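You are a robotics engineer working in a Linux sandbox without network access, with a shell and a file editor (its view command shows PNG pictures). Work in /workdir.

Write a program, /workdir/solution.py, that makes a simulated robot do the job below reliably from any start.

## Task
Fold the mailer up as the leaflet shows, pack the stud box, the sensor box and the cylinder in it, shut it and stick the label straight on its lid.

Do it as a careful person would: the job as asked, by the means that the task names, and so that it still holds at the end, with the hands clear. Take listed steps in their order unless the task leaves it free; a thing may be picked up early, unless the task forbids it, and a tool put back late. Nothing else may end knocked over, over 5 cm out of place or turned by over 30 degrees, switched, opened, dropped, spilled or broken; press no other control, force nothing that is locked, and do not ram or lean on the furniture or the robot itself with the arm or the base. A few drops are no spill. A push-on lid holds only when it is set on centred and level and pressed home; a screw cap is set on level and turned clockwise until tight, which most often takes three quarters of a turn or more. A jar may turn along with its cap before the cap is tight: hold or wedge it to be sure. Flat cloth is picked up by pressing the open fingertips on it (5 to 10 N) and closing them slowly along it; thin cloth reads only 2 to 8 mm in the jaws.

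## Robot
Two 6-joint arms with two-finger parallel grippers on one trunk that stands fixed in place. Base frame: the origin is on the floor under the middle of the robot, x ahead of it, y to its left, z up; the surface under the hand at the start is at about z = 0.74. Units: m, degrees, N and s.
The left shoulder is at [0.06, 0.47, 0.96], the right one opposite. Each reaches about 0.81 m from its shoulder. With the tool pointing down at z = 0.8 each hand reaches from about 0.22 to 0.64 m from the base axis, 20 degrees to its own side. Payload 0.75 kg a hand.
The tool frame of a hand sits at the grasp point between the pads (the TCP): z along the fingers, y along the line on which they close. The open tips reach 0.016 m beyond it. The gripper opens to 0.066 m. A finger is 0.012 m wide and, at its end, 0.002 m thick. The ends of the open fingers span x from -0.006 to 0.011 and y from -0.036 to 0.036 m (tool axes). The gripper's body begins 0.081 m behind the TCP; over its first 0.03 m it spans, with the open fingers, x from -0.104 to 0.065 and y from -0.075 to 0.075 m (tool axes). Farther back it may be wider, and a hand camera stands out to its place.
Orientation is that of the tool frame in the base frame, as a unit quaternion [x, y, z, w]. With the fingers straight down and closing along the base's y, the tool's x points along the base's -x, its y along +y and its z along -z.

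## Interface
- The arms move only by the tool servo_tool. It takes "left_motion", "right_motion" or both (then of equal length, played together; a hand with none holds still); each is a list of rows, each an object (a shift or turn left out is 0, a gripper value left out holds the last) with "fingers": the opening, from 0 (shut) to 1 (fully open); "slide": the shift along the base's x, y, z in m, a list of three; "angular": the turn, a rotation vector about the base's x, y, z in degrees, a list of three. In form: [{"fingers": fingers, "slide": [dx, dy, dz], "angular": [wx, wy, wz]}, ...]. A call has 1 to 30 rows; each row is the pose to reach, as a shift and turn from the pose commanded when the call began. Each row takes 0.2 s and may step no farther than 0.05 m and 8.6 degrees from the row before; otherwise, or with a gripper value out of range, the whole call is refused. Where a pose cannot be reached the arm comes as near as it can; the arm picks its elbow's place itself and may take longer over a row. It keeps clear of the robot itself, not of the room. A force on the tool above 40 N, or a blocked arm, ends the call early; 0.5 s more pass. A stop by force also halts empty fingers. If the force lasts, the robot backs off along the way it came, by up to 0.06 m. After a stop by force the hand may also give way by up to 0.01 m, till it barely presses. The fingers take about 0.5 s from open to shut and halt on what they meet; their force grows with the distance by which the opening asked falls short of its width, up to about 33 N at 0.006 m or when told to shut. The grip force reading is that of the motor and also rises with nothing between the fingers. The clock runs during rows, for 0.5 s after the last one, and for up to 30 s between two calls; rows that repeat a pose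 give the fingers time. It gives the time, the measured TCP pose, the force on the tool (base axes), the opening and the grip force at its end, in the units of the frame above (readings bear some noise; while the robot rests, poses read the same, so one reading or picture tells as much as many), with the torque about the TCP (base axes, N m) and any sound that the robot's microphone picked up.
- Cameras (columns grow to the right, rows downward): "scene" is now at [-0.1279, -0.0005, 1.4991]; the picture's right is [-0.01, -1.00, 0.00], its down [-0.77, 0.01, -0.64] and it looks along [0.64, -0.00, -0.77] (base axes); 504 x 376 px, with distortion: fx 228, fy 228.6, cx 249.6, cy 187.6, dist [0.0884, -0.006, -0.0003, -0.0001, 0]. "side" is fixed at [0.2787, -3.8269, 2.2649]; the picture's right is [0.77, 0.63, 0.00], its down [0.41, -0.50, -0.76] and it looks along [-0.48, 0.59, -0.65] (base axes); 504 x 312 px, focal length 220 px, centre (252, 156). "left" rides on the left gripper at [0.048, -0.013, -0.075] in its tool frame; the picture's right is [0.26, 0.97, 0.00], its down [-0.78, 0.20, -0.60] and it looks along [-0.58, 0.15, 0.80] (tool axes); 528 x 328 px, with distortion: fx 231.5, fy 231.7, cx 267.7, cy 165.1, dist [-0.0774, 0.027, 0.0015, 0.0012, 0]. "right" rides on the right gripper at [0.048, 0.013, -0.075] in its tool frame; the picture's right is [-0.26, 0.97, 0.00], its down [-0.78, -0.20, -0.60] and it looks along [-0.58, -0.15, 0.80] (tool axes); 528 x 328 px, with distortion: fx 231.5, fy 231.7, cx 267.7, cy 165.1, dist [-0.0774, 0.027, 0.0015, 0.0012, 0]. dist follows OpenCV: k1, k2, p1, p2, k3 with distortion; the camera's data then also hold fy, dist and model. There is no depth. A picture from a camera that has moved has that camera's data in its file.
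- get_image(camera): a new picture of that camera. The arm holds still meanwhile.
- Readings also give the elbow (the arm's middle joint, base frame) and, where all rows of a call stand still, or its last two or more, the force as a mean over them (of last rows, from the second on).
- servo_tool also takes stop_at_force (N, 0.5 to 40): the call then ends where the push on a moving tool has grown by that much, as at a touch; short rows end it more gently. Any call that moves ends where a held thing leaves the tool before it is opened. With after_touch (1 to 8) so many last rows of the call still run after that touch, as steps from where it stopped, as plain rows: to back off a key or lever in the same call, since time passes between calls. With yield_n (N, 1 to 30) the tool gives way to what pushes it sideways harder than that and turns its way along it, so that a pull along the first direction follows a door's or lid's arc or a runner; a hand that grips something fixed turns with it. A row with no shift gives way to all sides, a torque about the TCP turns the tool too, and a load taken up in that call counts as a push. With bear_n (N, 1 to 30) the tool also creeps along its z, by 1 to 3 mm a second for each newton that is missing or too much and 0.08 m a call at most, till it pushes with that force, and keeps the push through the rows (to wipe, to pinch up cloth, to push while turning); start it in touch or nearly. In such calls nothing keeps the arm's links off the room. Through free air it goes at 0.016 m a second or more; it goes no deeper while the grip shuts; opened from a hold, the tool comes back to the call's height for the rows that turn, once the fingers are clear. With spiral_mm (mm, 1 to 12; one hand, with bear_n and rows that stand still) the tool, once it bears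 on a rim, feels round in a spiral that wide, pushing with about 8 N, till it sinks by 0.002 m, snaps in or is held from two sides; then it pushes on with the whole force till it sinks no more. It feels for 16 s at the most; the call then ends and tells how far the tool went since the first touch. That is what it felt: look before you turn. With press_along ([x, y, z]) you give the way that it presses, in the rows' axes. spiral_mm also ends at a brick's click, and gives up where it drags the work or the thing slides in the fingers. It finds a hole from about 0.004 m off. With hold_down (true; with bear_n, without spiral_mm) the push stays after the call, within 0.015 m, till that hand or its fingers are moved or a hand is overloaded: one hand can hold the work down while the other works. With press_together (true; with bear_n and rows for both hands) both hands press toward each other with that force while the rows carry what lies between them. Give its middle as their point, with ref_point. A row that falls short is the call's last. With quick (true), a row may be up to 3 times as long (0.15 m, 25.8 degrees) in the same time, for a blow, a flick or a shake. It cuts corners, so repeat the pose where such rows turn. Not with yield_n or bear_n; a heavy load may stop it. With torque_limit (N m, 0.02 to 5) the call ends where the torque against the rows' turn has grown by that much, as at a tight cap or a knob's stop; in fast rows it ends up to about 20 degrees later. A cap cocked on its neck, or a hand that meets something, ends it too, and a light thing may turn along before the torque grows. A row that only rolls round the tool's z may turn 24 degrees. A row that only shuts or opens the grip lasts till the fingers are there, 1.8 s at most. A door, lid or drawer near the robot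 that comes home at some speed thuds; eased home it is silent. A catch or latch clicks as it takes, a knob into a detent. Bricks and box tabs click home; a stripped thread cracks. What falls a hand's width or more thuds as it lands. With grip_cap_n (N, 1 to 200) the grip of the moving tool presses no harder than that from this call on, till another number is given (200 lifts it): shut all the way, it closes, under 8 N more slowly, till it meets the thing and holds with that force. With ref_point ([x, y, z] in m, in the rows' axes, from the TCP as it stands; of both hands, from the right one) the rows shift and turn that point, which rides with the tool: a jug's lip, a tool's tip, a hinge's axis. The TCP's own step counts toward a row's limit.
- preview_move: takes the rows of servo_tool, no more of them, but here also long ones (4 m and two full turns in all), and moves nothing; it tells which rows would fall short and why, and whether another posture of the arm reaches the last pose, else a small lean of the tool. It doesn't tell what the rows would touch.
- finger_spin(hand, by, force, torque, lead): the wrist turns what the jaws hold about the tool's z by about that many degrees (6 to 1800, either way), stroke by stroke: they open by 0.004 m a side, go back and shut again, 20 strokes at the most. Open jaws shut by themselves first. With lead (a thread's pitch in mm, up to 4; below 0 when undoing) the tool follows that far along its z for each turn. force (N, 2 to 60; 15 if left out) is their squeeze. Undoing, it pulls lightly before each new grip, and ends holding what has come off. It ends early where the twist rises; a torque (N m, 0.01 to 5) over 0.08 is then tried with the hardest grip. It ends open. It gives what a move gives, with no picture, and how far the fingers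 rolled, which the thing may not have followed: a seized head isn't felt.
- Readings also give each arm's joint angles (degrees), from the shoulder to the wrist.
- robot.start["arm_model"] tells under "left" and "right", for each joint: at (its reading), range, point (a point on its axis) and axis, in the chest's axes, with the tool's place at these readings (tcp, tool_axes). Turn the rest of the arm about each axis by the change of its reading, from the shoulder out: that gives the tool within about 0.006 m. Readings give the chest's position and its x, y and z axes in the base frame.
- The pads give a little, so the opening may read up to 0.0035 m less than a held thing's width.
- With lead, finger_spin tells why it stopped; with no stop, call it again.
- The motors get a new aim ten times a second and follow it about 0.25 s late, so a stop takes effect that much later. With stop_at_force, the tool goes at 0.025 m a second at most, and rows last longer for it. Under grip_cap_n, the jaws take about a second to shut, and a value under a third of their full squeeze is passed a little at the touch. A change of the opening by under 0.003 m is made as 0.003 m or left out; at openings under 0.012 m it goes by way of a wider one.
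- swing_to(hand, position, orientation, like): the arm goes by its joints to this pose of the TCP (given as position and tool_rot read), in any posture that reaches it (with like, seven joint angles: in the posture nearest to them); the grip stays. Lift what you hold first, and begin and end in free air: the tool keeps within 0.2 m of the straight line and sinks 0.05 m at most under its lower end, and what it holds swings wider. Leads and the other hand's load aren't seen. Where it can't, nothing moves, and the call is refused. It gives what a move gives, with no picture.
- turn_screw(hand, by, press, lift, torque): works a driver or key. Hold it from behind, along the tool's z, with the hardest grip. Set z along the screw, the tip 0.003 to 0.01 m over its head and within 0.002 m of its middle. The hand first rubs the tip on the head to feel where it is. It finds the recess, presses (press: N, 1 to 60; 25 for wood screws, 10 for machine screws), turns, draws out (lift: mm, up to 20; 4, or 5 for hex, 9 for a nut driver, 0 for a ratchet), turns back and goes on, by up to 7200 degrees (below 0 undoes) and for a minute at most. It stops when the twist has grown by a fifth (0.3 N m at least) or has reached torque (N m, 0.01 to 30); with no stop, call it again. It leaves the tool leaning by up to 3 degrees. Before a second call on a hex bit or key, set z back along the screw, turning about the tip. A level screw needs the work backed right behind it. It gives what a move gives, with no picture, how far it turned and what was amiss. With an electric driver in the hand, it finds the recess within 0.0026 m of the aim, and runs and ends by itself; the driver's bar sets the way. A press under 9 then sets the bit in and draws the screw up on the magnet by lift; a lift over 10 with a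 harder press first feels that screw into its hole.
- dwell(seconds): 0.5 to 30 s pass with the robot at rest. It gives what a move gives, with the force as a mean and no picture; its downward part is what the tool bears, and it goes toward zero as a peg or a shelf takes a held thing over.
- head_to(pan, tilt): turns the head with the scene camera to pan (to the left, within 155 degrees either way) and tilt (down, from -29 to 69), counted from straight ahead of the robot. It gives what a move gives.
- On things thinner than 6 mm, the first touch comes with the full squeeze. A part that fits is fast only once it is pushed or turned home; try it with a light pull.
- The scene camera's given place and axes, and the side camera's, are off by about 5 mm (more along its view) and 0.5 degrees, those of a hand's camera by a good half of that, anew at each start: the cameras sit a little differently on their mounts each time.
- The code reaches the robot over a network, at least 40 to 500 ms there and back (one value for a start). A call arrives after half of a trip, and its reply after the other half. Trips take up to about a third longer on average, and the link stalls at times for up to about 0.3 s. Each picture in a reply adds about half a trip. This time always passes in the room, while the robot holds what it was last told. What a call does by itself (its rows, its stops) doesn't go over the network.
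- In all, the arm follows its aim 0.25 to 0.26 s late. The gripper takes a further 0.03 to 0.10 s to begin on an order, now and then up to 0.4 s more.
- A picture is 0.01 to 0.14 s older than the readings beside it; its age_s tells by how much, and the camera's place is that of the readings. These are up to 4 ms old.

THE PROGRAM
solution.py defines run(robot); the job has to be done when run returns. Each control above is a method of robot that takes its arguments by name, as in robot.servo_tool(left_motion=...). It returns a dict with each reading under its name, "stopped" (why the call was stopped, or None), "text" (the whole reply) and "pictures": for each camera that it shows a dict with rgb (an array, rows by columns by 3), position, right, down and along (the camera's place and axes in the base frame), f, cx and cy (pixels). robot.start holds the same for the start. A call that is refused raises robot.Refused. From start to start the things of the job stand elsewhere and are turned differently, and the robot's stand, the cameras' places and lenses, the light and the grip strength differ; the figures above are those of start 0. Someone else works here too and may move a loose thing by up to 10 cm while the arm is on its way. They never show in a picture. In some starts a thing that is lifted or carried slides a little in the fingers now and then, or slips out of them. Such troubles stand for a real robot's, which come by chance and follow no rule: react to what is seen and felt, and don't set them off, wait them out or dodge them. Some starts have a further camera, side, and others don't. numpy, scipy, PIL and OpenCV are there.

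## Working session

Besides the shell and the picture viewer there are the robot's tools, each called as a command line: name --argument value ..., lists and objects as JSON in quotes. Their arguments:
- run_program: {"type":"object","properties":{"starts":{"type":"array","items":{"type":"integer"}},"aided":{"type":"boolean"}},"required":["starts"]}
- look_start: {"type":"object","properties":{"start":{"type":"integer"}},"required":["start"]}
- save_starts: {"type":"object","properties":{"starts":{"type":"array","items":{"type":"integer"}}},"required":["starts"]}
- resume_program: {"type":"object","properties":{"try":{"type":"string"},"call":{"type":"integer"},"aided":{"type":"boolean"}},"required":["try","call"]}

Start 0 reads:
time_s: 0.0
left_position: [0.3569, 0.2726, 1.0073]
left_tool_rot: [0.001, 1.0, 0.003, -0.004]
left_contact_force: [0.3, -0.2, 0.1]
left_ft_torque: [-0.03, -0.01, -0.01]
left_grip_width: 0.0659
left_finger_force: 0.1
left_joint angles: [33.6, 0.6, 0.0, 99.4, 0.0, 80.5, 33.5]
left_elbow: [0.1121, 0.435, 1.2591]
right_position: [0.3541, 0.0026, 0.9875]
right_tool_rot: [0.0, 1.0, -0.006, -0.004]
right_contact_force: [0.5, 1.6, 0.8]
right_ft_torque: [-0.07, 0.03, -0.01]
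right_grip_width: 0.0659
right_finger_force: 0.1
right_joint angles: [58.1, 52.2, 0.0, 20.3, 0.0, 108.4, 58.0]
right_elbow: [0.204, -0.2379, 1.0971]
chest position: [-0.0001, 0.0002, 0.96]
chest axes: [[1.0, -0.0004, 0.0], [0.0004, 1.0, 0.0], [0.0, 0.0, 1.0]]
head pan, tilt: [-0.4, 50.2]
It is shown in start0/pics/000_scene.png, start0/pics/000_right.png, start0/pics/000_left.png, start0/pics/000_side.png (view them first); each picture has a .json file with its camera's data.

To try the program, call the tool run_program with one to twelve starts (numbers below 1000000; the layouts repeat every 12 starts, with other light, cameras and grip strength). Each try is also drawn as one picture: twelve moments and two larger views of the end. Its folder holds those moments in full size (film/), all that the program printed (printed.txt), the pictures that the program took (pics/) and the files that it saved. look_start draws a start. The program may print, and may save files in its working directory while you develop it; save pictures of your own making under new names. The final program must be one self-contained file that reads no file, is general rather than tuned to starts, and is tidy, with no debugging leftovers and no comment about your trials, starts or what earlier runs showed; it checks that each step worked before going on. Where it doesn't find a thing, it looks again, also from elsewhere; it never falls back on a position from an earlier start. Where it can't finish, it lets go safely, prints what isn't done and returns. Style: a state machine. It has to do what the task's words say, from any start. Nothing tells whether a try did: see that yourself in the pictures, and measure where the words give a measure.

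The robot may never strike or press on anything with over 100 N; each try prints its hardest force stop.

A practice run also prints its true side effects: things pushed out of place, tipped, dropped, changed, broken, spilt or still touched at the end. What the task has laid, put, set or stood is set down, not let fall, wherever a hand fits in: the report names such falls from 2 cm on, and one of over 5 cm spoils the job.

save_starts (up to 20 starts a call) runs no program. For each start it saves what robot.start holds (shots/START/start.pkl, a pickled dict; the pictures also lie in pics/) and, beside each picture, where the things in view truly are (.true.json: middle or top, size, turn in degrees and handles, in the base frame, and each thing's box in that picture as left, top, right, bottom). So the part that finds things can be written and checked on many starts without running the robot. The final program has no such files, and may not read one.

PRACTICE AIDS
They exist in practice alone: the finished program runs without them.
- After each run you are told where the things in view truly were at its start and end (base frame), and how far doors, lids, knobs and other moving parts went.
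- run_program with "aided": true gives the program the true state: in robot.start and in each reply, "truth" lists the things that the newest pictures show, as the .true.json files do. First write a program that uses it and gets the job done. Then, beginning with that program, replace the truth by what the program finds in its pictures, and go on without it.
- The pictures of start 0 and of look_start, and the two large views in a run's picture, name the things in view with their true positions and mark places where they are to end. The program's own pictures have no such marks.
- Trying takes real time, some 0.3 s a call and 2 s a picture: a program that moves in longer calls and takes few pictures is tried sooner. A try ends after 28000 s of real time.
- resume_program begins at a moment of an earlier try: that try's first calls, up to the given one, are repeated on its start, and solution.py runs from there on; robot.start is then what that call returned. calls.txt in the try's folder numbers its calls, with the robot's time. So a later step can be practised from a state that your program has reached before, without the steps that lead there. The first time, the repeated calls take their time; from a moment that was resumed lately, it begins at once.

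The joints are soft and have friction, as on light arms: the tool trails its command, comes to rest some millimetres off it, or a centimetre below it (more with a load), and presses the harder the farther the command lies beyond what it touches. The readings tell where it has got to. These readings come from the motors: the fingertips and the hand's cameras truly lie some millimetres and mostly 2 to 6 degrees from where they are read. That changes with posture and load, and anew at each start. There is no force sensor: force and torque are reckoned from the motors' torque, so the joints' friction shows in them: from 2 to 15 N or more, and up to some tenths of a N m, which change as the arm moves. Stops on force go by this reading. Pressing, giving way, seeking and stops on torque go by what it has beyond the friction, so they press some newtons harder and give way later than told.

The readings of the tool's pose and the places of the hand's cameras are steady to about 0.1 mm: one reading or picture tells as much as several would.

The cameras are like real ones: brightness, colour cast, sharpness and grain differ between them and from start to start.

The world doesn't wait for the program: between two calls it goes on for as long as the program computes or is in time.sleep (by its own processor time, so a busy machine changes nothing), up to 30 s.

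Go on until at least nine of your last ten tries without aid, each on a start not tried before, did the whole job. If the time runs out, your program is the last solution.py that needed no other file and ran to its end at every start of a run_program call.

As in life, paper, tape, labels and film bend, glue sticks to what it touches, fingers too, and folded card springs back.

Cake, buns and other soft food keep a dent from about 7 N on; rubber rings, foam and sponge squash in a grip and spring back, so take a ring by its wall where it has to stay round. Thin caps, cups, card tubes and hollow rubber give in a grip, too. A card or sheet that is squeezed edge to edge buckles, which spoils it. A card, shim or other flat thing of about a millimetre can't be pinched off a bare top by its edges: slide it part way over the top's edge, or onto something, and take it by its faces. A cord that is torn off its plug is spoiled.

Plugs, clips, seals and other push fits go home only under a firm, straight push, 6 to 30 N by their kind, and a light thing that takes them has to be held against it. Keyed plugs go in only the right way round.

```bash
cd /workdir; ls -laR . | head -50; for f in start0/pics/*.json; do echo $f; cat $f; echo; done; nproc; python3 -c "import cv2, scipy, numpy; print(cv2.__version__, scipy.__version__, numpy.__version__)"; pip list 2>/dev/null
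```

```text
.:
total 16
drwxr-xr-x  4 agent agent 4096 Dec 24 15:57 .
drwxr-xr-x 22 root  root  4096 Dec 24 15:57 ..
drwxr-xr-x  2 agent agent 4096 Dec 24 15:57 pics
drwxr-xr-x  3 agent agent 4096 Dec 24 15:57 start0

./pics:
total 8
drwxr-xr-x 2 agent agent 4096 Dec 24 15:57 .
drwxr-xr-x 4 agent agent 4096 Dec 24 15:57 ..

./start0:
total 12
drwxr-xr-x 3 agent agent 4096 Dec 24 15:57 .
drwxr-xr-x 4 agent agent 4096 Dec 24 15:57 ..
drwxr-xr-x 2 agent agent 4096 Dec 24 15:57 pics

./start0/pics:
total 1008
drwxr-xr-x 2 agent agent   4096 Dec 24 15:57 .
drwxr-xr-x 3 agent agent   4096 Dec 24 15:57 ..
-rw-r--r-- 1 agent agent    274 Jan  1  1970 000_left.json
-rw-r--r-- 1 agent agent 235932 Jan  1  1970 000_left.png
-rw-r--r-- 1 agent agent    276 Jan  1  1970 000_right.json
-rw-r--r-- 1 agent agent 211235 Jan  1  1970 000_right.png
-rw-r--r-- 1 agent agent    277 Jan  1  1970 000_scene.json
-rw-r--r-- 1 agent agent 271562 Jan  1  1970 000_scene.png
-rw-r--r-- 1 agent agent    198 Jan  1  1970 000_side.json
-rw-r--r-- 1 agent agent 281194 Jan  1  1970 000_side.png
start0/pics/000_left.json
{"position": [0.3099, 0.2593, 1.0832], "right": [-0.2542, 0.9671, 0.0067], "down": [0.7804, 0.201, 0.5921], "along": [0.5714, 0.1557, -0.8058], "f": 231.5, "cx": 267.7, "cy": 165.1, "fy": 231.7, "dist": [-0.0774, 0.027, 0.0015, 0.0012, 0], "model": "radial", "age_s": 0.037}
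start0/pics/000_right.json
{"position": [0.3062, 0.0166, 1.062], "right": [0.2547, 0.9669, -0.0137], "down": [0.7803, -0.1971, 0.5936], "along": [0.5712, -0.1619, -0.8047], "f": 231.5, "cx": 267.7, "cy": 165.1, "fy": 231.7, "dist": [-0.0774, 0.027, 0.0015, 0.0012, 0], "model": "radial", "age_s": 0.015}
start0/pics/000_scene.json
{"position": [-0.1279, -0.0005, 1.4991], "right": [-0.0068, -1.0, 0.0], "down": [-0.7684, 0.0052, -0.6399], "along": [0.6399, -0.0044, -0.7684], "f": 228.0, "cx": 249.6, "cy": 187.6, "fy": 228.6, "dist": [0.0884, -0.006, -0.0003, -0.0001, 0], "model": "radial", "age_s": 0.036}
start0/pics/000_side.json
{"position": [0.2787, -3.8269, 2.2649], "right": [0.7743, 0.6328, 0.0], "down": [0.4085, -0.4998, -0.7637], "along": [-0.4833, 0.5913, -0.6455], "f": 219.6, "cx": 252.0, "cy": 156.0, "age_s": 0.099}
2
4.12.0 1.16.1 2.3.5
```

View /workdir/start0/pics/000_scene.png

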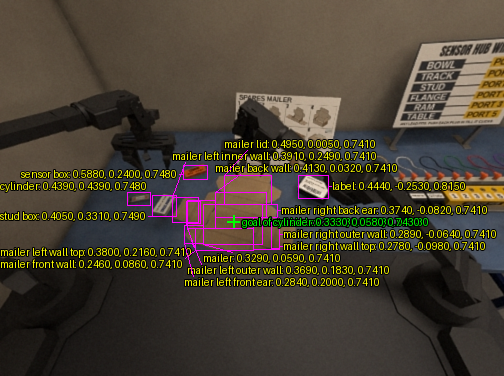

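View /workdir/start0/pics/000_right.png

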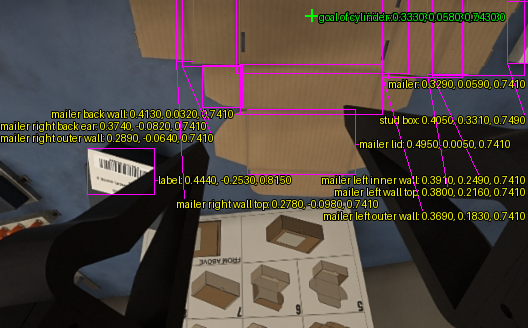

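View /workdir/start0/pics/000_left.png

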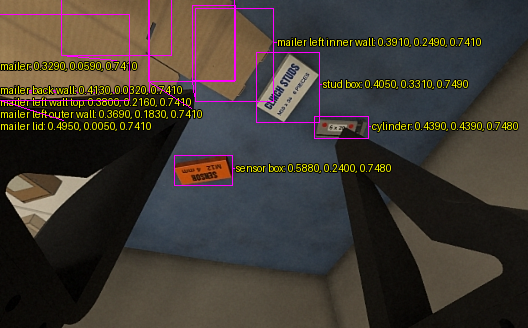

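View /workdir/start0/pics/000_side.png

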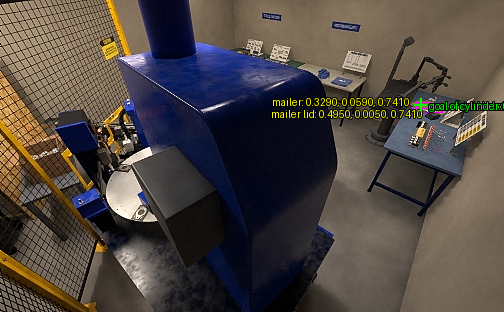

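save_starts --starts '[0,1,2,3,4,5,6,7,8,9,10,11]'

```text
shots/0: start.pkl, pics/000_scene.true.json, pics/000_right.true.json, pics/000_left.true.json, pics/000_side.true.json
shots/1: start.pkl, pics/000_scene.true.json, pics/000_right.true.json, pics/000_left.true.json, pics/000_side.true.json
shots/2: start.pkl, pics/000_scene.true.json, pics/000_right.true.json, pics/000_left.true.json, pics/000_side.true.json
shots/3: start.pkl, pics/000_scene.true.json, pics/000_right.true.json, pics/000_left.true.json, pics/000_side.true.json
shots/4: start.pkl, pics/000_scene.true.json, pics/000_right.true.json, pics/000_left.true.json, pics/000_side.true.json
shots/5: start.pkl, pics/000_scene.true.json, pics/000_right.true.json, pics/000_left.true.json, pics/000_side.true.json
shots/6: start.pkl, pics/000_scene.true.json, pics/000_right.true.json, pics/000_left.true.json, pics/000_side.true.json
shots/7: start.pkl, pics/000_scene.true.json, pics/000_right.true.json, pics/000_left.true.json, pics/000_side.true.json
shots/8: start.pkl, pics/000_scene.true.json, pics/000_right.true.json, pics/000_left.true.json
shots/9: start.pkl, pics/000_scene.true.json, pics/000_right.true.json, pics/000_left.true.json, pics/000_side.true.json
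shots/10: start.pkl, pics/000_scene.true.json, pics/000_right.true.json, pics/000_left.true.json, pics/000_side.true.json
shots/11: start.pkl, pics/000_scene.true.json, pics/000_right.true.json, pics/000_left.true.json, pics/000_side.true.json
```

```bash
cd /workdir; ls shots/0 shots/0/pics; cat shots/0/pics/000_scene.true.json; echo; python3 -c "
import pickle
d=pickle.load(open('shots/0/start.pkl','rb'))
for k,v in d.items():
    if k=='pictures':
        for c,p in v.items(): print(c,{a:(b if a!='rgb' else b.shape) for a,b in p.items()})
    else: print(k,':',v)
"; python3 -m pip list 2>/dev/null; python3 --version; which gcc g++ cc; free -g
```

```text
shots/0:
pics
start.pkl

shots/0/pics:
000_left.json
000_left.png
000_left.true.json
000_right.json
000_right.png
000_right.true.json
000_scene.json
000_scene.png
000_scene.true.json
000_side.json
000_side.png
000_side.true.json
{"time_s": 0.0, "things": [{"name": "mailer", "centre": [0.329, 0.059, 0.741], "size": [0.196, 0.113, 0.003], "yaw": -108.0, "tilt": 0, "foot_top_z": [0.74, 0.743], "box": [203, 204, 262, 244]}, {"name": "stud box", "centre": [0.405, 0.331, 0.749], "size": [0.085, 0.05, 0.018], "yaw": 165.0, "tilt": 0, "foot_top_z": [0.74, 0.758], "box": [152, 195, 176, 216]}, {"name": "mailer inside", "top": [0.333, 0.058, 0.743], "size": [0.152, 0.086], "yaw": -108.0}, {"name": "sensor box", "centre": [0.588, 0.24, 0.748], "size": [0.095, 0.04, 0.016], "yaw": -63.0, "tilt": 0, "foot_top_z": [0.74, 0.756], "box": [183, 165, 207, 179]}, {"name": "cylinder", "centre": [0.439, 0.439, 0.748], "size": [0.08, 0.032, 0.016], "yaw": 104.0, "tilt": 0, "foot_top_z": [0.74, 0.756], "box": [127, 192, 150, 205]}, {"name": "label", "centre": [0.444, -0.253, 0.815], "size": [0.1, 0.076, 0.0], "yaw": -125.0, "tilt": 0, "foot_top_z":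 [0.815, 0.816], "box": [298, 175, 328, 198]}, {"name": "mailer back wall", "centre": [0.413, 0.032, 0.741], "moves": "turns", "axis": [-0.31, -0.95, 0.0], "pivot": [0.383, 0.042, 0.741], "now": -0.0, "shut_open": [90.0, 0.0], "box": [215, 192, 266, 217]}, {"name": "mailer right back ear", "centre": [0.374, -0.082, 0.741], "handles": [[0.364, -0.099, 0.741]], "moves": "turns", "axis": [-0.95, 0.31, 0.0], "pivot": [0.384, -0.059, 0.741], "now": 0.0, "shut_open": [90.0, 0.0], "box": [262, 204, 277, 220]}, {"name": "mailer right outer wall", "centre": [0.289, -0.064, 0.741], "moves": "turns", "axis": [-0.95, 0.31, 0.0], "pivot": [0.299, -0.034, 0.741], "now": -0.0, "shut_open": [90.0, 0.0], "box": [253, 217, 279, 249]}, {"name": "mailer left inner wall", "centre": [0.391, 0.249, 0.741], "handles": [[0.398, 0.271, 0.741]], "moves": "turns", "axis": [0.95, -0.31, 0.0], "pivot": [0.381, 0.219, 0.741], "now": 0.0, "shut_open": [90.0, 0.0], "box": [172, 197, 198, 222]}, {"name": "mailer left wall top", "centre": [0.38, 0.216, 0.741], "moves": "turns", "axis": [0.95, -0.31, 0.0], "pivot": [0.379, 0.213, 0.741], "now": 0.0, "shut_open": [90.0, 0.0], "box": [186, 201, 200, 223]}, {"name": "mailer right wall top", "centre": [0.278, -0.098, 0.741], "moves": "turns", "axis": [-0.95, 0.31, 0.0], "pivot": [0.279, -0.094, 0.741], "now": 0.0, "shut_open": [90.0, 0.0], "box": [271, 222, 279, 248]}, {"name": "mailer left outer wall", "centre": [0.369, 0.183, 0.741], "moves": "turns", "axis": [0.95, -0.31, 0.0], "pivot": [0.359, 0.153, 0.741], "now": -0.0, "shut_open": [90.0, 0.0], "box": [187, 200, 215, 228]}, {"name": "mailer lid", "centre": [0.495, 0.005, 0.741], "moves": "turns", "axis": [-0.31, -0.95, 0.0], "pivot": [0.443, 0.022, 0.741], "now": -0.0, "shut_open": [90.0, 0.0], "box": [224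, 175, 271, 204]}, {"name": "mailer front wall", "centre": [0.246, 0.086, 0.741], "moves": "turns", "axis": [0.31, 0.95, 0.0], "pivot": [0.275, 0.077, 0.741], "now": 0.0, "shut_open": [90.0, 0.0], "box": [195, 228, 253, 250]}, {"name": "mailer left front ear", "centre": [0.284, 0.2, 0.741], "handles": [[0.294, 0.217, 0.741]], "moves": "turns", "axis": [0.95, -0.31, 0.0], "pivot": [0.274, 0.177, 0.741], "now": -0.0, "shut_open": [90.0, 0.0], "box": [184, 225, 203, 243]}]}
stopped : None
text : time_s: 0.0
left_position: [0.3569, 0.2726, 1.0073]
left_tool_rot: [0.001, 1.0, 0.003, -0.004]
left_contact_force: [0.3, -0.2, 0.1]
left_ft_torque: [-0.03, -0.01, -0.01]
left_grip_width: 0.0659
left_finger_force: 0.1
left_joint angles: [33.6, 0.6, 0.0, 99.4, 0.0, 80.5, 33.5]
left_elbow: [0.1121, 0.435, 1.2591]
right_position: [0.3541, 0.0026, 0.9875]
right_tool_rot: [0.0, 1.0, -0.006, -0.004]
right_contact_force: [0.5, 1.6, 0.8]
right_ft_torque: [-0.07, 0.03, -0.01]
right_grip_width: 0.0659
right_finger_force: 0.1
right_joint angles: [58.1, 52.2, 0.0, 20.3, 0.0, 108.4, 58.0]
right_elbow: [0.204, -0.2379, 1.0971]
chest position: [-0.0001, 0.0002, 0.96]
chest axes: [[1.0, -0.0004, 0.0], [0.0004, 1.0, 0.0], [0.0, 0.0, 1.0]]
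head pan, tilt: [-0.4, 50.2]
time_s : 0.0
left_position : [0.3569, 0.2726, 1.0073]
left_tool_rot : [0.001, 1.0, 0.003, -0.004]
left_contact_force : [0.3, -0.2, 0.1]
left_ft_torque : [-0.03, -0.01, -0.01]
left_grip_width : 0.0659
left_finger_force : 0.1
left_joint angles : [33.6, 0.6, 0.0, 99.4, 0.0, 80.5, 33.5]
left_elbow : [0.1121, 0.435, 1.2591]
right_position : [0.3541, 0.0026, 0.9875]
right_tool_rot : [0.0, 1.0, -0.006, -0.004]
right_contact_force : [0.5, 1.6, 0.8]
right_ft_torque : [-0.07, 0.03, -0.01]
right_grip_width : 0.0659
right_finger_force : 0.1
right_joint angles : [58.1, 52.2, 0.0, 20.3, 0.0, 108.4, 58.0]
right_elbow : [0.204, -0.2379, 1.0971]
chest position : [-0.0001, 0.0002, 0.96]
chest axes : [[1.0, -0.0004, 0.0], [0.0004, 1.0, 0.0], [0.0, 0.0, 1.0]]
head pan, tilt : [-0.4, 50.2]
scene {'position': array([-1.2790e-01, -5.0000e-04,  1.4991e+00]), 'right': array([-0.0068, -1.    ,  0.    ]), 'down': array([-0.7684,  0.0052, -0.6399]), 'along': array([ 0.6399, -0.0044, -0.7684]), 'f': 228.0, 'cx': 249.6, 'cy': 187.6, 'fy': 228.6, 'dist': array([ 0.0884, -0.006 , -0.0003, -0.0001,  0.    ]), 'model': 'radial', 'age_s': 0.036, 'rgb': (376, 504, 3)}
right {'position': array([0.3062, 0.0166, 1.062 ]), 'right': array([ 0.2547,  0.9669, -0.0137]), 'down': array([ 0.7803, -0.1971,  0.5936]), 'along': array([ 0.5712, -0.1619, -0.8047]), 'f': 231.5, 'cx': 267.7, 'cy': 165.1, 'fy': 231.7, 'dist': array([-0.0774,  0.027 ,  0.0015,  0.0012,  0.    ]), 'model': 'radial', 'age_s': 0.015, 'rgb': (328, 528, 3)}
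left {'position': array([0.3099, 0.2593, 1.0832]), 'right': array([-0.2542,  0.9671,  0.0067]), 'down': array([0.7804, 0.201 , 0.5921]), 'along': array([ 0.5714,  0.1557, -0.8058]), 'f': 231.5, 'cx': 267.7, 'cy': 165.1, 'fy': 231.7, 'dist': array([-0.0774,  0.027 ,  0.0015,  0.0012,  0.    ]), 'model': 'radial', 'age_s': 0.037, 'rgb': (328, 528, 3)}
side {'position': array([ 0.2787, -3.8269,  2.2649]), 'right': array([0.7743, 0.6328, 0.    ]), 'down': array([ 0.4085, -0.4998, -0.7637]), 'along': array([-0.4833,  0.5913, -0.6455]), 'f': 219.6, 'cx': 252.0, 'cy': 156.0, 'age_s': 0.099, 'rgb': (312, 504, 3)}
arm_model : {'left': {'at': [33.63, 0.61, 0.0, 99.44, -0.02, 80.49, 33.48], 'range': [[-175.0, 175.0], [-104.0, 70.0], [0.0, 0.0], [2.0, 178.0], [-175.0, 175.0], [-105.0, 126.0], [-175.0, 175.0]], 'point': [[0.06, 0.47, -0.048], [0.06, 0.47, 0.0], [0.06, 0.47, 0.0], [0.1122, 0.4353, 0.2993], [0.2762, 0.3262, 0.2644], [0.3582, 0.2717, 0.247], [0.3574, 0.2722, 0.1422]], 'axis': [[0.0, 0.0, -1.0], [0.5538, 0.8327, 0.0], [0.0, 0.0, 0.0], [0.5538, 0.8327, 0.0], [-0.8199, 0.5453, 0.1745], [0.5538, 0.8326, 0.0003], [0.0077, -0.0055, 1.0]], 'slides': [False, False, False, False, False, False, False], 'tcp': [0.3567, 0.2728, 0.0472], 'tool_axes': [[-1.0, 0.0018, 0.0069], [0.0018, 1.0, 0.0055], [-0.0069, 0.0055, -1.0]]}, 'right': {'at': [58.13, 52.19, 0.0, 20.27, 0.02, 108.37, 58.01], 'range': [[-175.0, 175.0], [-104.0, 70.0], [0.0, 0.0], [2.0, 178.0], [-175.0, 175.0], [-105.0, 126.0], [-175.0, 175.0]], 'point': [[0.06, -0.47, -0.0481], [0.06, -0.47, 0.0], [0.06, -0.47, 0.0], [0.2044, -0.2377, 0.1369], [0.3051, -0.0758, 0.1971], [0.3555, 0.0052, 0.2273], [0.3546, 0.0039, 0.1225]], 'axis': [[0.0, 0.0, 1.0], [-0.8492, 0.528, 0.0], [0.0, 0.0, 0.0], [-0.8492, 0.528, 0.0], [0.5035, 0.8098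, 0.3013], [-0.8493, 0.5279, 0.0004], [-0.008, -0.0121, -0.9999]], 'slides': [False, False, False, False, False, False, False], 'tcp': [0.354, 0.0028, 0.0275], 'tool_axes': [[-1.0, -0.0013, 0.0072], [-0.0013, 0.9999, -0.0121], [-0.0072, -0.0121, -0.9999]]}}
Python 3.13.15
               total        used        free      shared  buff/cache   available
Mem:               3           0           3           0           0           3
Swap:              0           0           0which: no gcc in (/usr/local/sbin:/usr/local/bin:/usr/sbin:/usr/bin:/sbin:/bin)
which: no g++ in (/usr/local/sbin:/usr/local/bin:/usr/sbin:/usr/bin:/sbin:/bin)
which: no cc in (/usr/local/sbin:/usr/local/bin:/usr/sbin:/usr/bin:/sbin:/bin)
```

```bash
cd /workdir; python3 -c "
import json,glob
for s in range(12):
    seen={}
    for f in sorted(glob.glob(f'shots/{s}/pics/*.true.json')):
        for t in json.load(open(f))['things']:
            seen[t['name']]=t
    print('--- start',s)
    for n,t in seen.items():
        if 'pivot' not in t or s==0: print('  ',{k:v for k,v in t.items() if k not in('box',)})
    print([n for n,t in seen.items() if 'pivot' in t])
"
python3 -c "
from PIL import Image
for k in range(3):
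  W=Image.new('RGB',(504*2*2,376*2*2))
  for i in range(4):
    im=Image.open(f'shots/{k*4+i}/pics/000_scene.png').resize((1008,752),Image.LANCZOS)
    W.paste(im,((i%2)*1008,(i//2)*752))
  W.save(f'pics/scenes{k}.png')
"
```

```text
--- start 0
   {'name': 'mailer', 'centre': [0.329, 0.059, 0.741], 'size': [0.196, 0.113, 0.003], 'yaw': -108.0, 'tilt': 0, 'foot_top_z': [0.74, 0.743]}
   {'name': 'stud box', 'centre': [0.405, 0.331, 0.749], 'size': [0.085, 0.05, 0.018], 'yaw': 165.0, 'tilt': 0, 'foot_top_z': [0.74, 0.758]}
   {'name': 'mailer inside', 'top': [0.333, 0.058, 0.743], 'size': [0.152, 0.086], 'yaw': -108.0}
   {'name': 'sensor box', 'centre': [0.588, 0.24, 0.748], 'size': [0.095, 0.04, 0.016], 'yaw': -63.0, 'tilt': 0, 'foot_top_z': [0.74, 0.756]}
   {'name': 'cylinder', 'centre': [0.439, 0.439, 0.748], 'size': [0.08, 0.032, 0.016], 'yaw': 104.0, 'tilt': 0, 'foot_top_z': [0.74, 0.756]}
   {'name': 'label', 'centre': [0.444, -0.253, 0.815], 'size': [0.1, 0.076, 0.0], 'yaw': -125.0, 'tilt': 0, 'foot_top_z': [0.815, 0.816]}
   {'name': 'mailer back wall', 'centre': [0.413, 0.032, 0.741], 'moves': 'turns', 'axis': [-0.31, -0.95, 0.0], 'pivot': [0.383, 0.042, 0.741], 'now': -0.0, 'shut_open': [90.0, 0.0]}
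   {'name': 'mailer right back ear', 'centre': [0.374, -0.082, 0.741], 'handles': [[0.364, -0.099, 0.741]], 'moves': 'turns', 'axis': [-0.95, 0.31, 0.0], 'pivot': [0.384, -0.059, 0.741], 'now': 0.0, 'shut_open': [90.0, 0.0]}
   {'name': 'mailer right outer wall', 'centre': [0.289, -0.064, 0.741], 'moves': 'turns', 'axis': [-0.95, 0.31, 0.0], 'pivot': [0.299, -0.034, 0.741], 'now': -0.0, 'shut_open': [90.0, 0.0]}
   {'name': 'mailer left inner wall', 'centre': [0.391, 0.249, 0.741], 'handles': [[0.398, 0.271, 0.741]], 'moves': 'turns', 'axis': [0.95, -0.31, 0.0], 'pivot': [0.381, 0.219, 0.741], 'now': 0.0, 'shut_open': [90.0, 0.0]}
   {'name': 'mailer left wall top', 'centre': [0.38, 0.216, 0.741], 'moves': 'turns', 'axis': [0.95, -0.31, 0.0], 'pivot': [0.379, 0.213, 0.741], 'now': 0.0, 'shut_open': [90.0, 0.0]}
   {'name': 'mailer right wall top', 'centre': [0.278, -0.098, 0.741], 'moves': 'turns', 'axis': [-0.95, 0.31, 0.0], 'pivot': [0.279, -0.094, 0.741], 'now': 0.0, 'shut_open': [90.0, 0.0]}
   {'name': 'mailer left outer wall', 'centre': [0.369, 0.183, 0.741], 'moves': 'turns', 'axis': [0.95, -0.31, 0.0], 'pivot': [0.359, 0.153, 0.741], 'now': -0.0, 'shut_open': [90.0, 0.0]}
   {'name': 'mailer lid', 'centre': [0.495, 0.005, 0.741], 'moves': 'turns', 'axis': [-0.31, -0.95, 0.0], 'pivot': [0.443, 0.022, 0.741], 'now': -0.0, 'shut_open': [90.0, 0.0]}
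   {'name': 'mailer front wall', 'centre': [0.246, 0.086, 0.741], 'moves': 'turns', 'axis': [0.31, 0.95, 0.0], 'pivot': [0.275, 0.077, 0.741], 'now': 0.0, 'shut_open': [90.0, 0.0]}
   {'name': 'mailer left front ear', 'centre': [0.284, 0.2, 0.741], 'handles': [[0.294, 0.217, 0.741]], 'moves': 'turns', 'axis': [0.95, -0.31, 0.0], 'pivot': [0.274, 0.177, 0.741], 'now': -0.0, 'shut_open': [90.0, 0.0]}
['mailer back wall', 'mailer right back ear', 'mailer right outer wall', 'mailer left inner wall', 'mailer left wall top', 'mailer right wall top', 'mailer left outer wall', 'mailer lid', 'mailer front wall', 'mailer left front ear']
--- start 1
   {'name': 'mailer', 'centre': [0.325, 0.04, 0.741], 'size': [0.196, 0.113, 0.003], 'yaw': -77.0, 'tilt': 0, 'foot_top_z': [0.74, 0.743]}
   {'name': 'stud box', 'centre': [0.446, 0.344, 0.749], 'size': [0.085, 0.05, 0.018], 'yaw': 151.0, 'tilt': 0, 'foot_top_z': [0.74, 0.758]}
   {'name': 'mailer inside', 'top': [0.329, 0.041, 0.743], 'size': [0.152, 0.086], 'yaw': -77.0}
   {'name': 'sensor box', 'centre': [0.436, 0.257, 0.748], 'size': [0.095, 0.04, 0.016], 'yaw': -176.0, 'tilt': 0, 'foot_top_z': [0.74, 0.756]}
   {'name': 'cylinder', 'centre': [0.215, 0.376, 0.748], 'size': [0.08, 0.032, 0.016], 'yaw': -56.0, 'tilt': 0, 'foot_top_z': [0.74, 0.756]}
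   {'name': 'label', 'centre': [0.409, -0.29, 0.815], 'size': [0.1, 0.076, 0.0], 'yaw': -105.0, 'tilt': 0, 'foot_top_z': [0.815, 0.816]}
['mailer left inner wall', 'mailer right outer wall', 'mailer left wall top', 'mailer left back ear', 'mailer right wall top', 'mailer right back ear', 'mailer right inner wall', 'mailer left outer wall', 'mailer right front ear', 'mailer left lid wing']
--- start 2
   {'name': 'mailer', 'centre': [0.291, 0.009, 0.741], 'size': [0.196, 0.113, 0.003], 'yaw': -95.0, 'tilt': 0, 'foot_top_z': [0.74, 0.743]}
   {'name': 'stud box', 'centre': [0.233, 0.347, 0.749], 'size': [0.085, 0.05, 0.018], 'yaw': -79.0, 'tilt': 0, 'foot_top_z': [0.74, 0.758]}
   {'name': 'mailer inside', 'top': [0.295, 0.008, 0.743], 'size': [0.152, 0.086], 'yaw': -95.0}
   {'name': 'sensor box', 'centre': [0.373, 0.317, 0.748], 'size': [0.095, 0.04, 0.016], 'yaw': -90.0, 'tilt': 0, 'foot_top_z': [0.74, 0.756]}
   {'name': 'cylinder', 'centre': [0.52, 0.319, 0.748], 'size': [0.08, 0.032, 0.016], 'yaw': 50.0, 'tilt': 0, 'foot_top_z': [0.74, 0.756]}
   {'name': 'label', 'centre': [0.449, -0.286, 0.815], 'size': [0.1, 0.076, 0.0], 'yaw': -99.0, 'tilt': 0, 'foot_top_z': [0.815, 0.816]}
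['mailer back wall', 'mailer right outer wall', 'mailer front wall', 'mailer right back ear', 'mailer right wall top', 'mailer right inner wall', 'mailer left outer wall', 'mailer lid', 'mailer left back ear', 'mailer left front ear']
--- start 3
   {'name': 'mailer', 'centre': [0.295, 0.027, 0.741], 'size': [0.196, 0.113, 0.003], 'yaw': -82.0, 'tilt': 0, 'foot_top_z': [0.74, 0.743]}
   {'name': 'stud box', 'centre': [0.332, 0.475, 0.749], 'size': [0.085, 0.05, 0.018], 'yaw': 17.0, 'tilt': 0, 'foot_top_z': [0.74, 0.758]}
   {'name': 'mailer inside', 'top': [0.299, 0.028, 0.743], 'size': [0.152, 0.086], 'yaw': -82.0}
   {'name': 'sensor box', 'centre': [0.39, 0.316, 0.748], 'size': [0.095, 0.04, 0.016], 'yaw': 6.0, 'tilt': 0, 'foot_top_z': [0.74, 0.756]}
   {'name': 'cylinder', 'centre': [0.604, 0.239, 0.748], 'size': [0.08, 0.032, 0.016], 'yaw': -170.0, 'tilt': 0, 'foot_top_z': [0.74, 0.756]}
   {'name': 'label', 'centre': [0.482, -0.27, 0.815], 'size': [0.1, 0.076, 0.0], 'yaw': -108.0, 'tilt': 0, 'foot_top_z': [0.815, 0.816]}
['mailer front wall', 'mailer right outer wall', 'mailer back wall', 'mailer right front ear', 'mailer right back ear', 'mailer right wall top', 'mailer left outer wall', 'mailer right inner wall', 'mailer left back ear', 'mailer lid']
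--- start 4
   {'name': 'mailer', 'centre': [0.293, 0.146, 0.741], 'size': [0.196, 0.113, 0.003], 'yaw': -59.0, 'tilt': 0, 'foot_top_z': [0.74, 0.743]}
   {'name': 'stud box', 'centre': [0.257, 0.369, 0.749], 'size': [0.085, 0.05, 0.018], 'yaw': -54.0, 'tilt': 0, 'foot_top_z': [0.74, 0.758]}
   {'name': 'mailer inside', 'top': [0.296, 0.148, 0.743], 'size': [0.152, 0.086], 'yaw': -59.0}
   {'name': 'sensor box', 'centre': [0.321, 0.484, 0.748], 'size': [0.095, 0.04, 0.016], 'yaw': 52.0, 'tilt': 0, 'foot_top_z': [0.74, 0.756]}
   {'name': 'cylinder', 'centre': [0.541, 0.376, 0.748], 'size': [0.08, 0.032, 0.016], 'yaw': -81.0, 'tilt': 0, 'foot_top_z': [0.74, 0.756]}
   {'name': 'label', 'centre': [0.262, -0.262, 0.815], 'size': [0.1, 0.076, 0.0], 'yaw': -103.0, 'tilt': 0, 'foot_top_z': [0.815, 0.816]}
['mailer right front ear', 'mailer right outer wall', 'mailer right wall top', 'mailer front wall', 'mailer right inner wall', 'mailer right back ear', 'mailer back wall', 'mailer left outer wall', 'mailer right lid wing', 'mailer left lid wing']
--- start 5
   {'name': 'mailer', 'centre': [0.357, 0.131, 0.741], 'size': [0.196, 0.113, 0.003], 'yaw': -115.0, 'tilt': 0, 'foot_top_z': [0.74, 0.743]}
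   {'name': 'stud box', 'centre': [0.568, 0.302, 0.749], 'size': [0.085, 0.05, 0.018], 'yaw': 151.0, 'tilt': 0, 'foot_top_z': [0.74, 0.758]}
   {'name': 'mailer inside', 'top': [0.361, 0.129, 0.743], 'size': [0.152, 0.086], 'yaw': -115.0}
   {'name': 'sensor box', 'centre': [0.306, 0.442, 0.748], 'size': [0.095, 0.04, 0.016], 'yaw': 177.0, 'tilt': 0, 'foot_top_z': [0.74, 0.756]}
   {'name': 'cylinder', 'centre': [0.535, 0.471, 0.748], 'size': [0.08, 0.032, 0.016], 'yaw': -60.0, 'tilt': 0, 'foot_top_z': [0.74, 0.756]}
   {'name': 'label', 'centre': [0.393, -0.263, 0.815], 'size': [0.1, 0.076, 0.0], 'yaw': -88.0, 'tilt': 0, 'foot_top_z': [0.815, 0.816]}
['mailer right outer wall', 'mailer right wall top', 'mailer right inner wall', 'mailer right front ear', 'mailer right back ear', 'mailer front wall', 'mailer left inner wall', 'mailer back wall', 'mailer left front ear', 'mailer right lid wing']
--- start 6
   {'name': 'mailer', 'centre': [0.353, 0.106, 0.741], 'size': [0.196, 0.113, 0.003], 'yaw': -125.0, 'tilt': 0, 'foot_top_z': [0.74, 0.743]}
   {'name': 'stud box', 'centre': [0.276, 0.437, 0.749], 'size': [0.085, 0.05, 0.018], 'yaw': -68.0, 'tilt': 0, 'foot_top_z': [0.74, 0.758]}
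   {'name': 'mailer inside', 'top': [0.356, 0.104, 0.743], 'size': [0.152, 0.086], 'yaw': -125.0}
   {'name': 'sensor box', 'centre': [0.507, 0.457, 0.748], 'size': [0.095, 0.04, 0.016], 'yaw': -5.0, 'tilt': 0, 'foot_top_z': [0.74, 0.756]}
   {'name': 'cylinder', 'centre': [0.37, 0.335, 0.748], 'size': [0.08, 0.032, 0.016], 'yaw': 152.0, 'tilt': 0, 'foot_top_z': [0.74, 0.756]}
   {'name': 'label', 'centre': [0.529, -0.299, 0.815], 'size': [0.1, 0.076, 0.0], 'yaw': -53.0, 'tilt': 0, 'foot_top_z': [0.815, 0.816]}
['mailer right outer wall', 'mailer right wall top', 'mailer right front ear', 'mailer right back ear', 'mailer right inner wall', 'mailer front wall', 'mailer back wall', 'mailer right lid wing', 'mailer lid', 'mailer left outer wall']
--- start 7
   {'name': 'mailer', 'centre': [0.318, 0.061, 0.741], 'size': [0.196, 0.113, 0.003], 'yaw': -108.0, 'tilt': 0, 'foot_top_z': [0.74, 0.743]}
   {'name': 'stud box', 'centre': [0.356, 0.418, 0.749], 'size': [0.085, 0.05, 0.018], 'yaw': 167.0, 'tilt': 0, 'foot_top_z': [0.74, 0.758]}
   {'name': 'mailer inside', 'top': [0.322, 0.06, 0.743], 'size': [0.152, 0.086], 'yaw': -108.0}
   {'name': 'sensor box', 'centre': [0.47, 0.433, 0.748], 'size': [0.095, 0.04, 0.016], 'yaw': -75.0, 'tilt': 0, 'foot_top_z': [0.74, 0.756]}
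   {'name': 'cylinder', 'centre': [0.462, 0.315, 0.748], 'size': [0.08, 0.032, 0.016], 'yaw': 156.0, 'tilt': 0, 'foot_top_z': [0.74, 0.756]}
   {'name': 'label', 'centre': [0.329, -0.281, 0.815], 'size': [0.1, 0.076, 0.0], 'yaw': -82.0, 'tilt': 0, 'foot_top_z': [0.815, 0.816]}
['mailer right outer wall', 'mailer right wall top', 'mailer right back ear', 'mailer back wall', 'mailer front wall', 'mailer right inner wall', 'mailer right lid wing', 'mailer lid', 'mailer left outer wall', 'mailer left back ear']
--- start 8
   {'name': 'mailer', 'centre': [0.322, 0.077, 0.741], 'size': [0.196, 0.113, 0.003], 'yaw': -45.0, 'tilt': 0, 'foot_top_z': [0.74, 0.743]}
   {'name': 'stud box', 'centre': [0.286, 0.408, 0.749], 'size': [0.085, 0.05, 0.018], 'yaw': -96.0, 'tilt': 0, 'foot_top_z': [0.74, 0.758]}
   {'name': 'mailer inside', 'top': [0.324, 0.079, 0.743], 'size': [0.152, 0.086], 'yaw': -45.0}
   {'name': 'sensor box', 'centre': [0.374, 0.439, 0.748], 'size': [0.095, 0.04, 0.016], 'yaw': 115.0, 'tilt': 0, 'foot_top_z': [0.74, 0.756]}
   {'name': 'cylinder', 'centre': [0.496, 0.471, 0.748], 'size': [0.08, 0.032, 0.016], 'yaw': -9.0, 'tilt': 0, 'foot_top_z': [0.74, 0.756]}
   {'name': 'label', 'centre': [0.491, -0.303, 0.815], 'size': [0.1, 0.076, 0.0], 'yaw': -74.0, 'tilt': 0, 'foot_top_z': [0.815, 0.816]}
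['mailer front wall', 'mailer right front ear', 'mailer right outer wall', 'mailer right wall top', 'mailer back wall', 'mailer left outer wall', 'mailer right back ear', 'mailer right inner wall', 'mailer left back ear', 'mailer left lid wing']
--- start 9
   {'name': 'mailer', 'centre': [0.34, 0.113, 0.741], 'size': [0.196, 0.113, 0.003], 'yaw': -105.0, 'tilt': 0, 'foot_top_z': [0.74, 0.743]}
   {'name': 'stud box', 'centre': [0.487, 0.424, 0.749], 'size': [0.085, 0.05, 0.018], 'yaw': -35.0, 'tilt': 0, 'foot_top_z': [0.74, 0.758]}
   {'name': 'mailer inside', 'top': [0.343, 0.112, 0.743], 'size': [0.152, 0.086], 'yaw': -105.0}
   {'name': 'sensor box', 'centre': [0.281, 0.397, 0.748], 'size': [0.095, 0.04, 0.016], 'yaw': -134.0, 'tilt': 0, 'foot_top_z': [0.74, 0.756]}
   {'name': 'cylinder', 'centre': [0.52, 0.246, 0.748], 'size': [0.08, 0.032, 0.016], 'yaw': -135.0, 'tilt': 0, 'foot_top_z': [0.74, 0.756]}
   {'name': 'label', 'centre': [0.311, -0.325, 0.815], 'size': [0.1, 0.076, 0.0], 'yaw': -88.0, 'tilt': 0, 'foot_top_z': [0.815, 0.816]}
['mailer left inner wall', 'mailer left wall top', 'mailer left outer wall', 'mailer left front ear', 'mailer left back ear', 'mailer right wall top', 'mailer right outer wall', 'mailer right inner wall', 'mailer right front ear', 'mailer right back ear']
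--- start 10
   {'name': 'mailer', 'centre': [0.317, 0.01, 0.741], 'size': [0.196, 0.113, 0.003], 'yaw': -98.0, 'tilt': 0, 'foot_top_z': [0.74, 0.743]}
   {'name': 'stud box', 'centre': [0.335, 0.349, 0.749], 'size': [0.085, 0.05, 0.018], 'yaw': -84.0, 'tilt': 0, 'foot_top_z': [0.74, 0.758]}
   {'name': 'mailer inside', 'top': [0.321, 0.01, 0.743], 'size': [0.152, 0.086], 'yaw': -98.0}
   {'name': 'sensor box', 'centre': [0.548, 0.226, 0.748], 'size': [0.095, 0.04, 0.016], 'yaw': 166.0, 'tilt': 0, 'foot_top_z': [0.74, 0.756]}
   {'name': 'cylinder', 'centre': [0.428, 0.443, 0.748], 'size': [0.08, 0.032, 0.016], 'yaw': 1.0, 'tilt': 0, 'foot_top_z': [0.74, 0.756]}
   {'name': 'label', 'centre': [0.412, -0.266, 0.815], 'size': [0.1, 0.076, 0.0], 'yaw': -126.0, 'tilt': 0, 'foot_top_z': [0.815, 0.816]}
['mailer left inner wall', 'mailer left wall top', 'mailer left outer wall', 'mailer front wall', 'mailer left back ear', 'mailer right outer wall', 'mailer right front ear', 'mailer left front ear', 'mailer right wall top', 'mailer back wall']
--- start 11
   {'name': 'mailer', 'centre': [0.307, 0.045, 0.741], 'size': [0.196, 0.113, 0.003], 'yaw': -88.0, 'tilt': 0, 'foot_top_z': [0.74, 0.743]}
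   {'name': 'stud box', 'centre': [0.276, 0.355, 0.749], 'size': [0.085, 0.05, 0.018], 'yaw': -68.0, 'tilt': 0, 'foot_top_z': [0.74, 0.758]}
   {'name': 'mailer inside', 'top': [0.311, 0.045, 0.743], 'size': [0.152, 0.086], 'yaw': -88.0}
   {'name': 'sensor box', 'centre': [0.373, 0.356, 0.748], 'size': [0.095, 0.04, 0.016], 'yaw': -68.0, 'tilt': 0, 'foot_top_z': [0.74, 0.756]}
   {'name': 'cylinder', 'centre': [0.478, 0.301, 0.748], 'size': [0.08, 0.032, 0.016], 'yaw': -88.0, 'tilt': 0, 'foot_top_z': [0.74, 0.756]}
   {'name': 'label', 'centre': [0.282, -0.276, 0.815], 'size': [0.1, 0.076, 0.0], 'yaw': -82.0, 'tilt': 0, 'foot_top_z': [0.815, 0.816]}
['mailer left inner wall', 'mailer right outer wall', 'mailer left lid wing', 'mailer right front ear', 'mailer left back ear', 'mailer right wall top', 'mailer left wall top', 'mailer front wall', 'mailer right back ear', 'mailer right inner wall']
```

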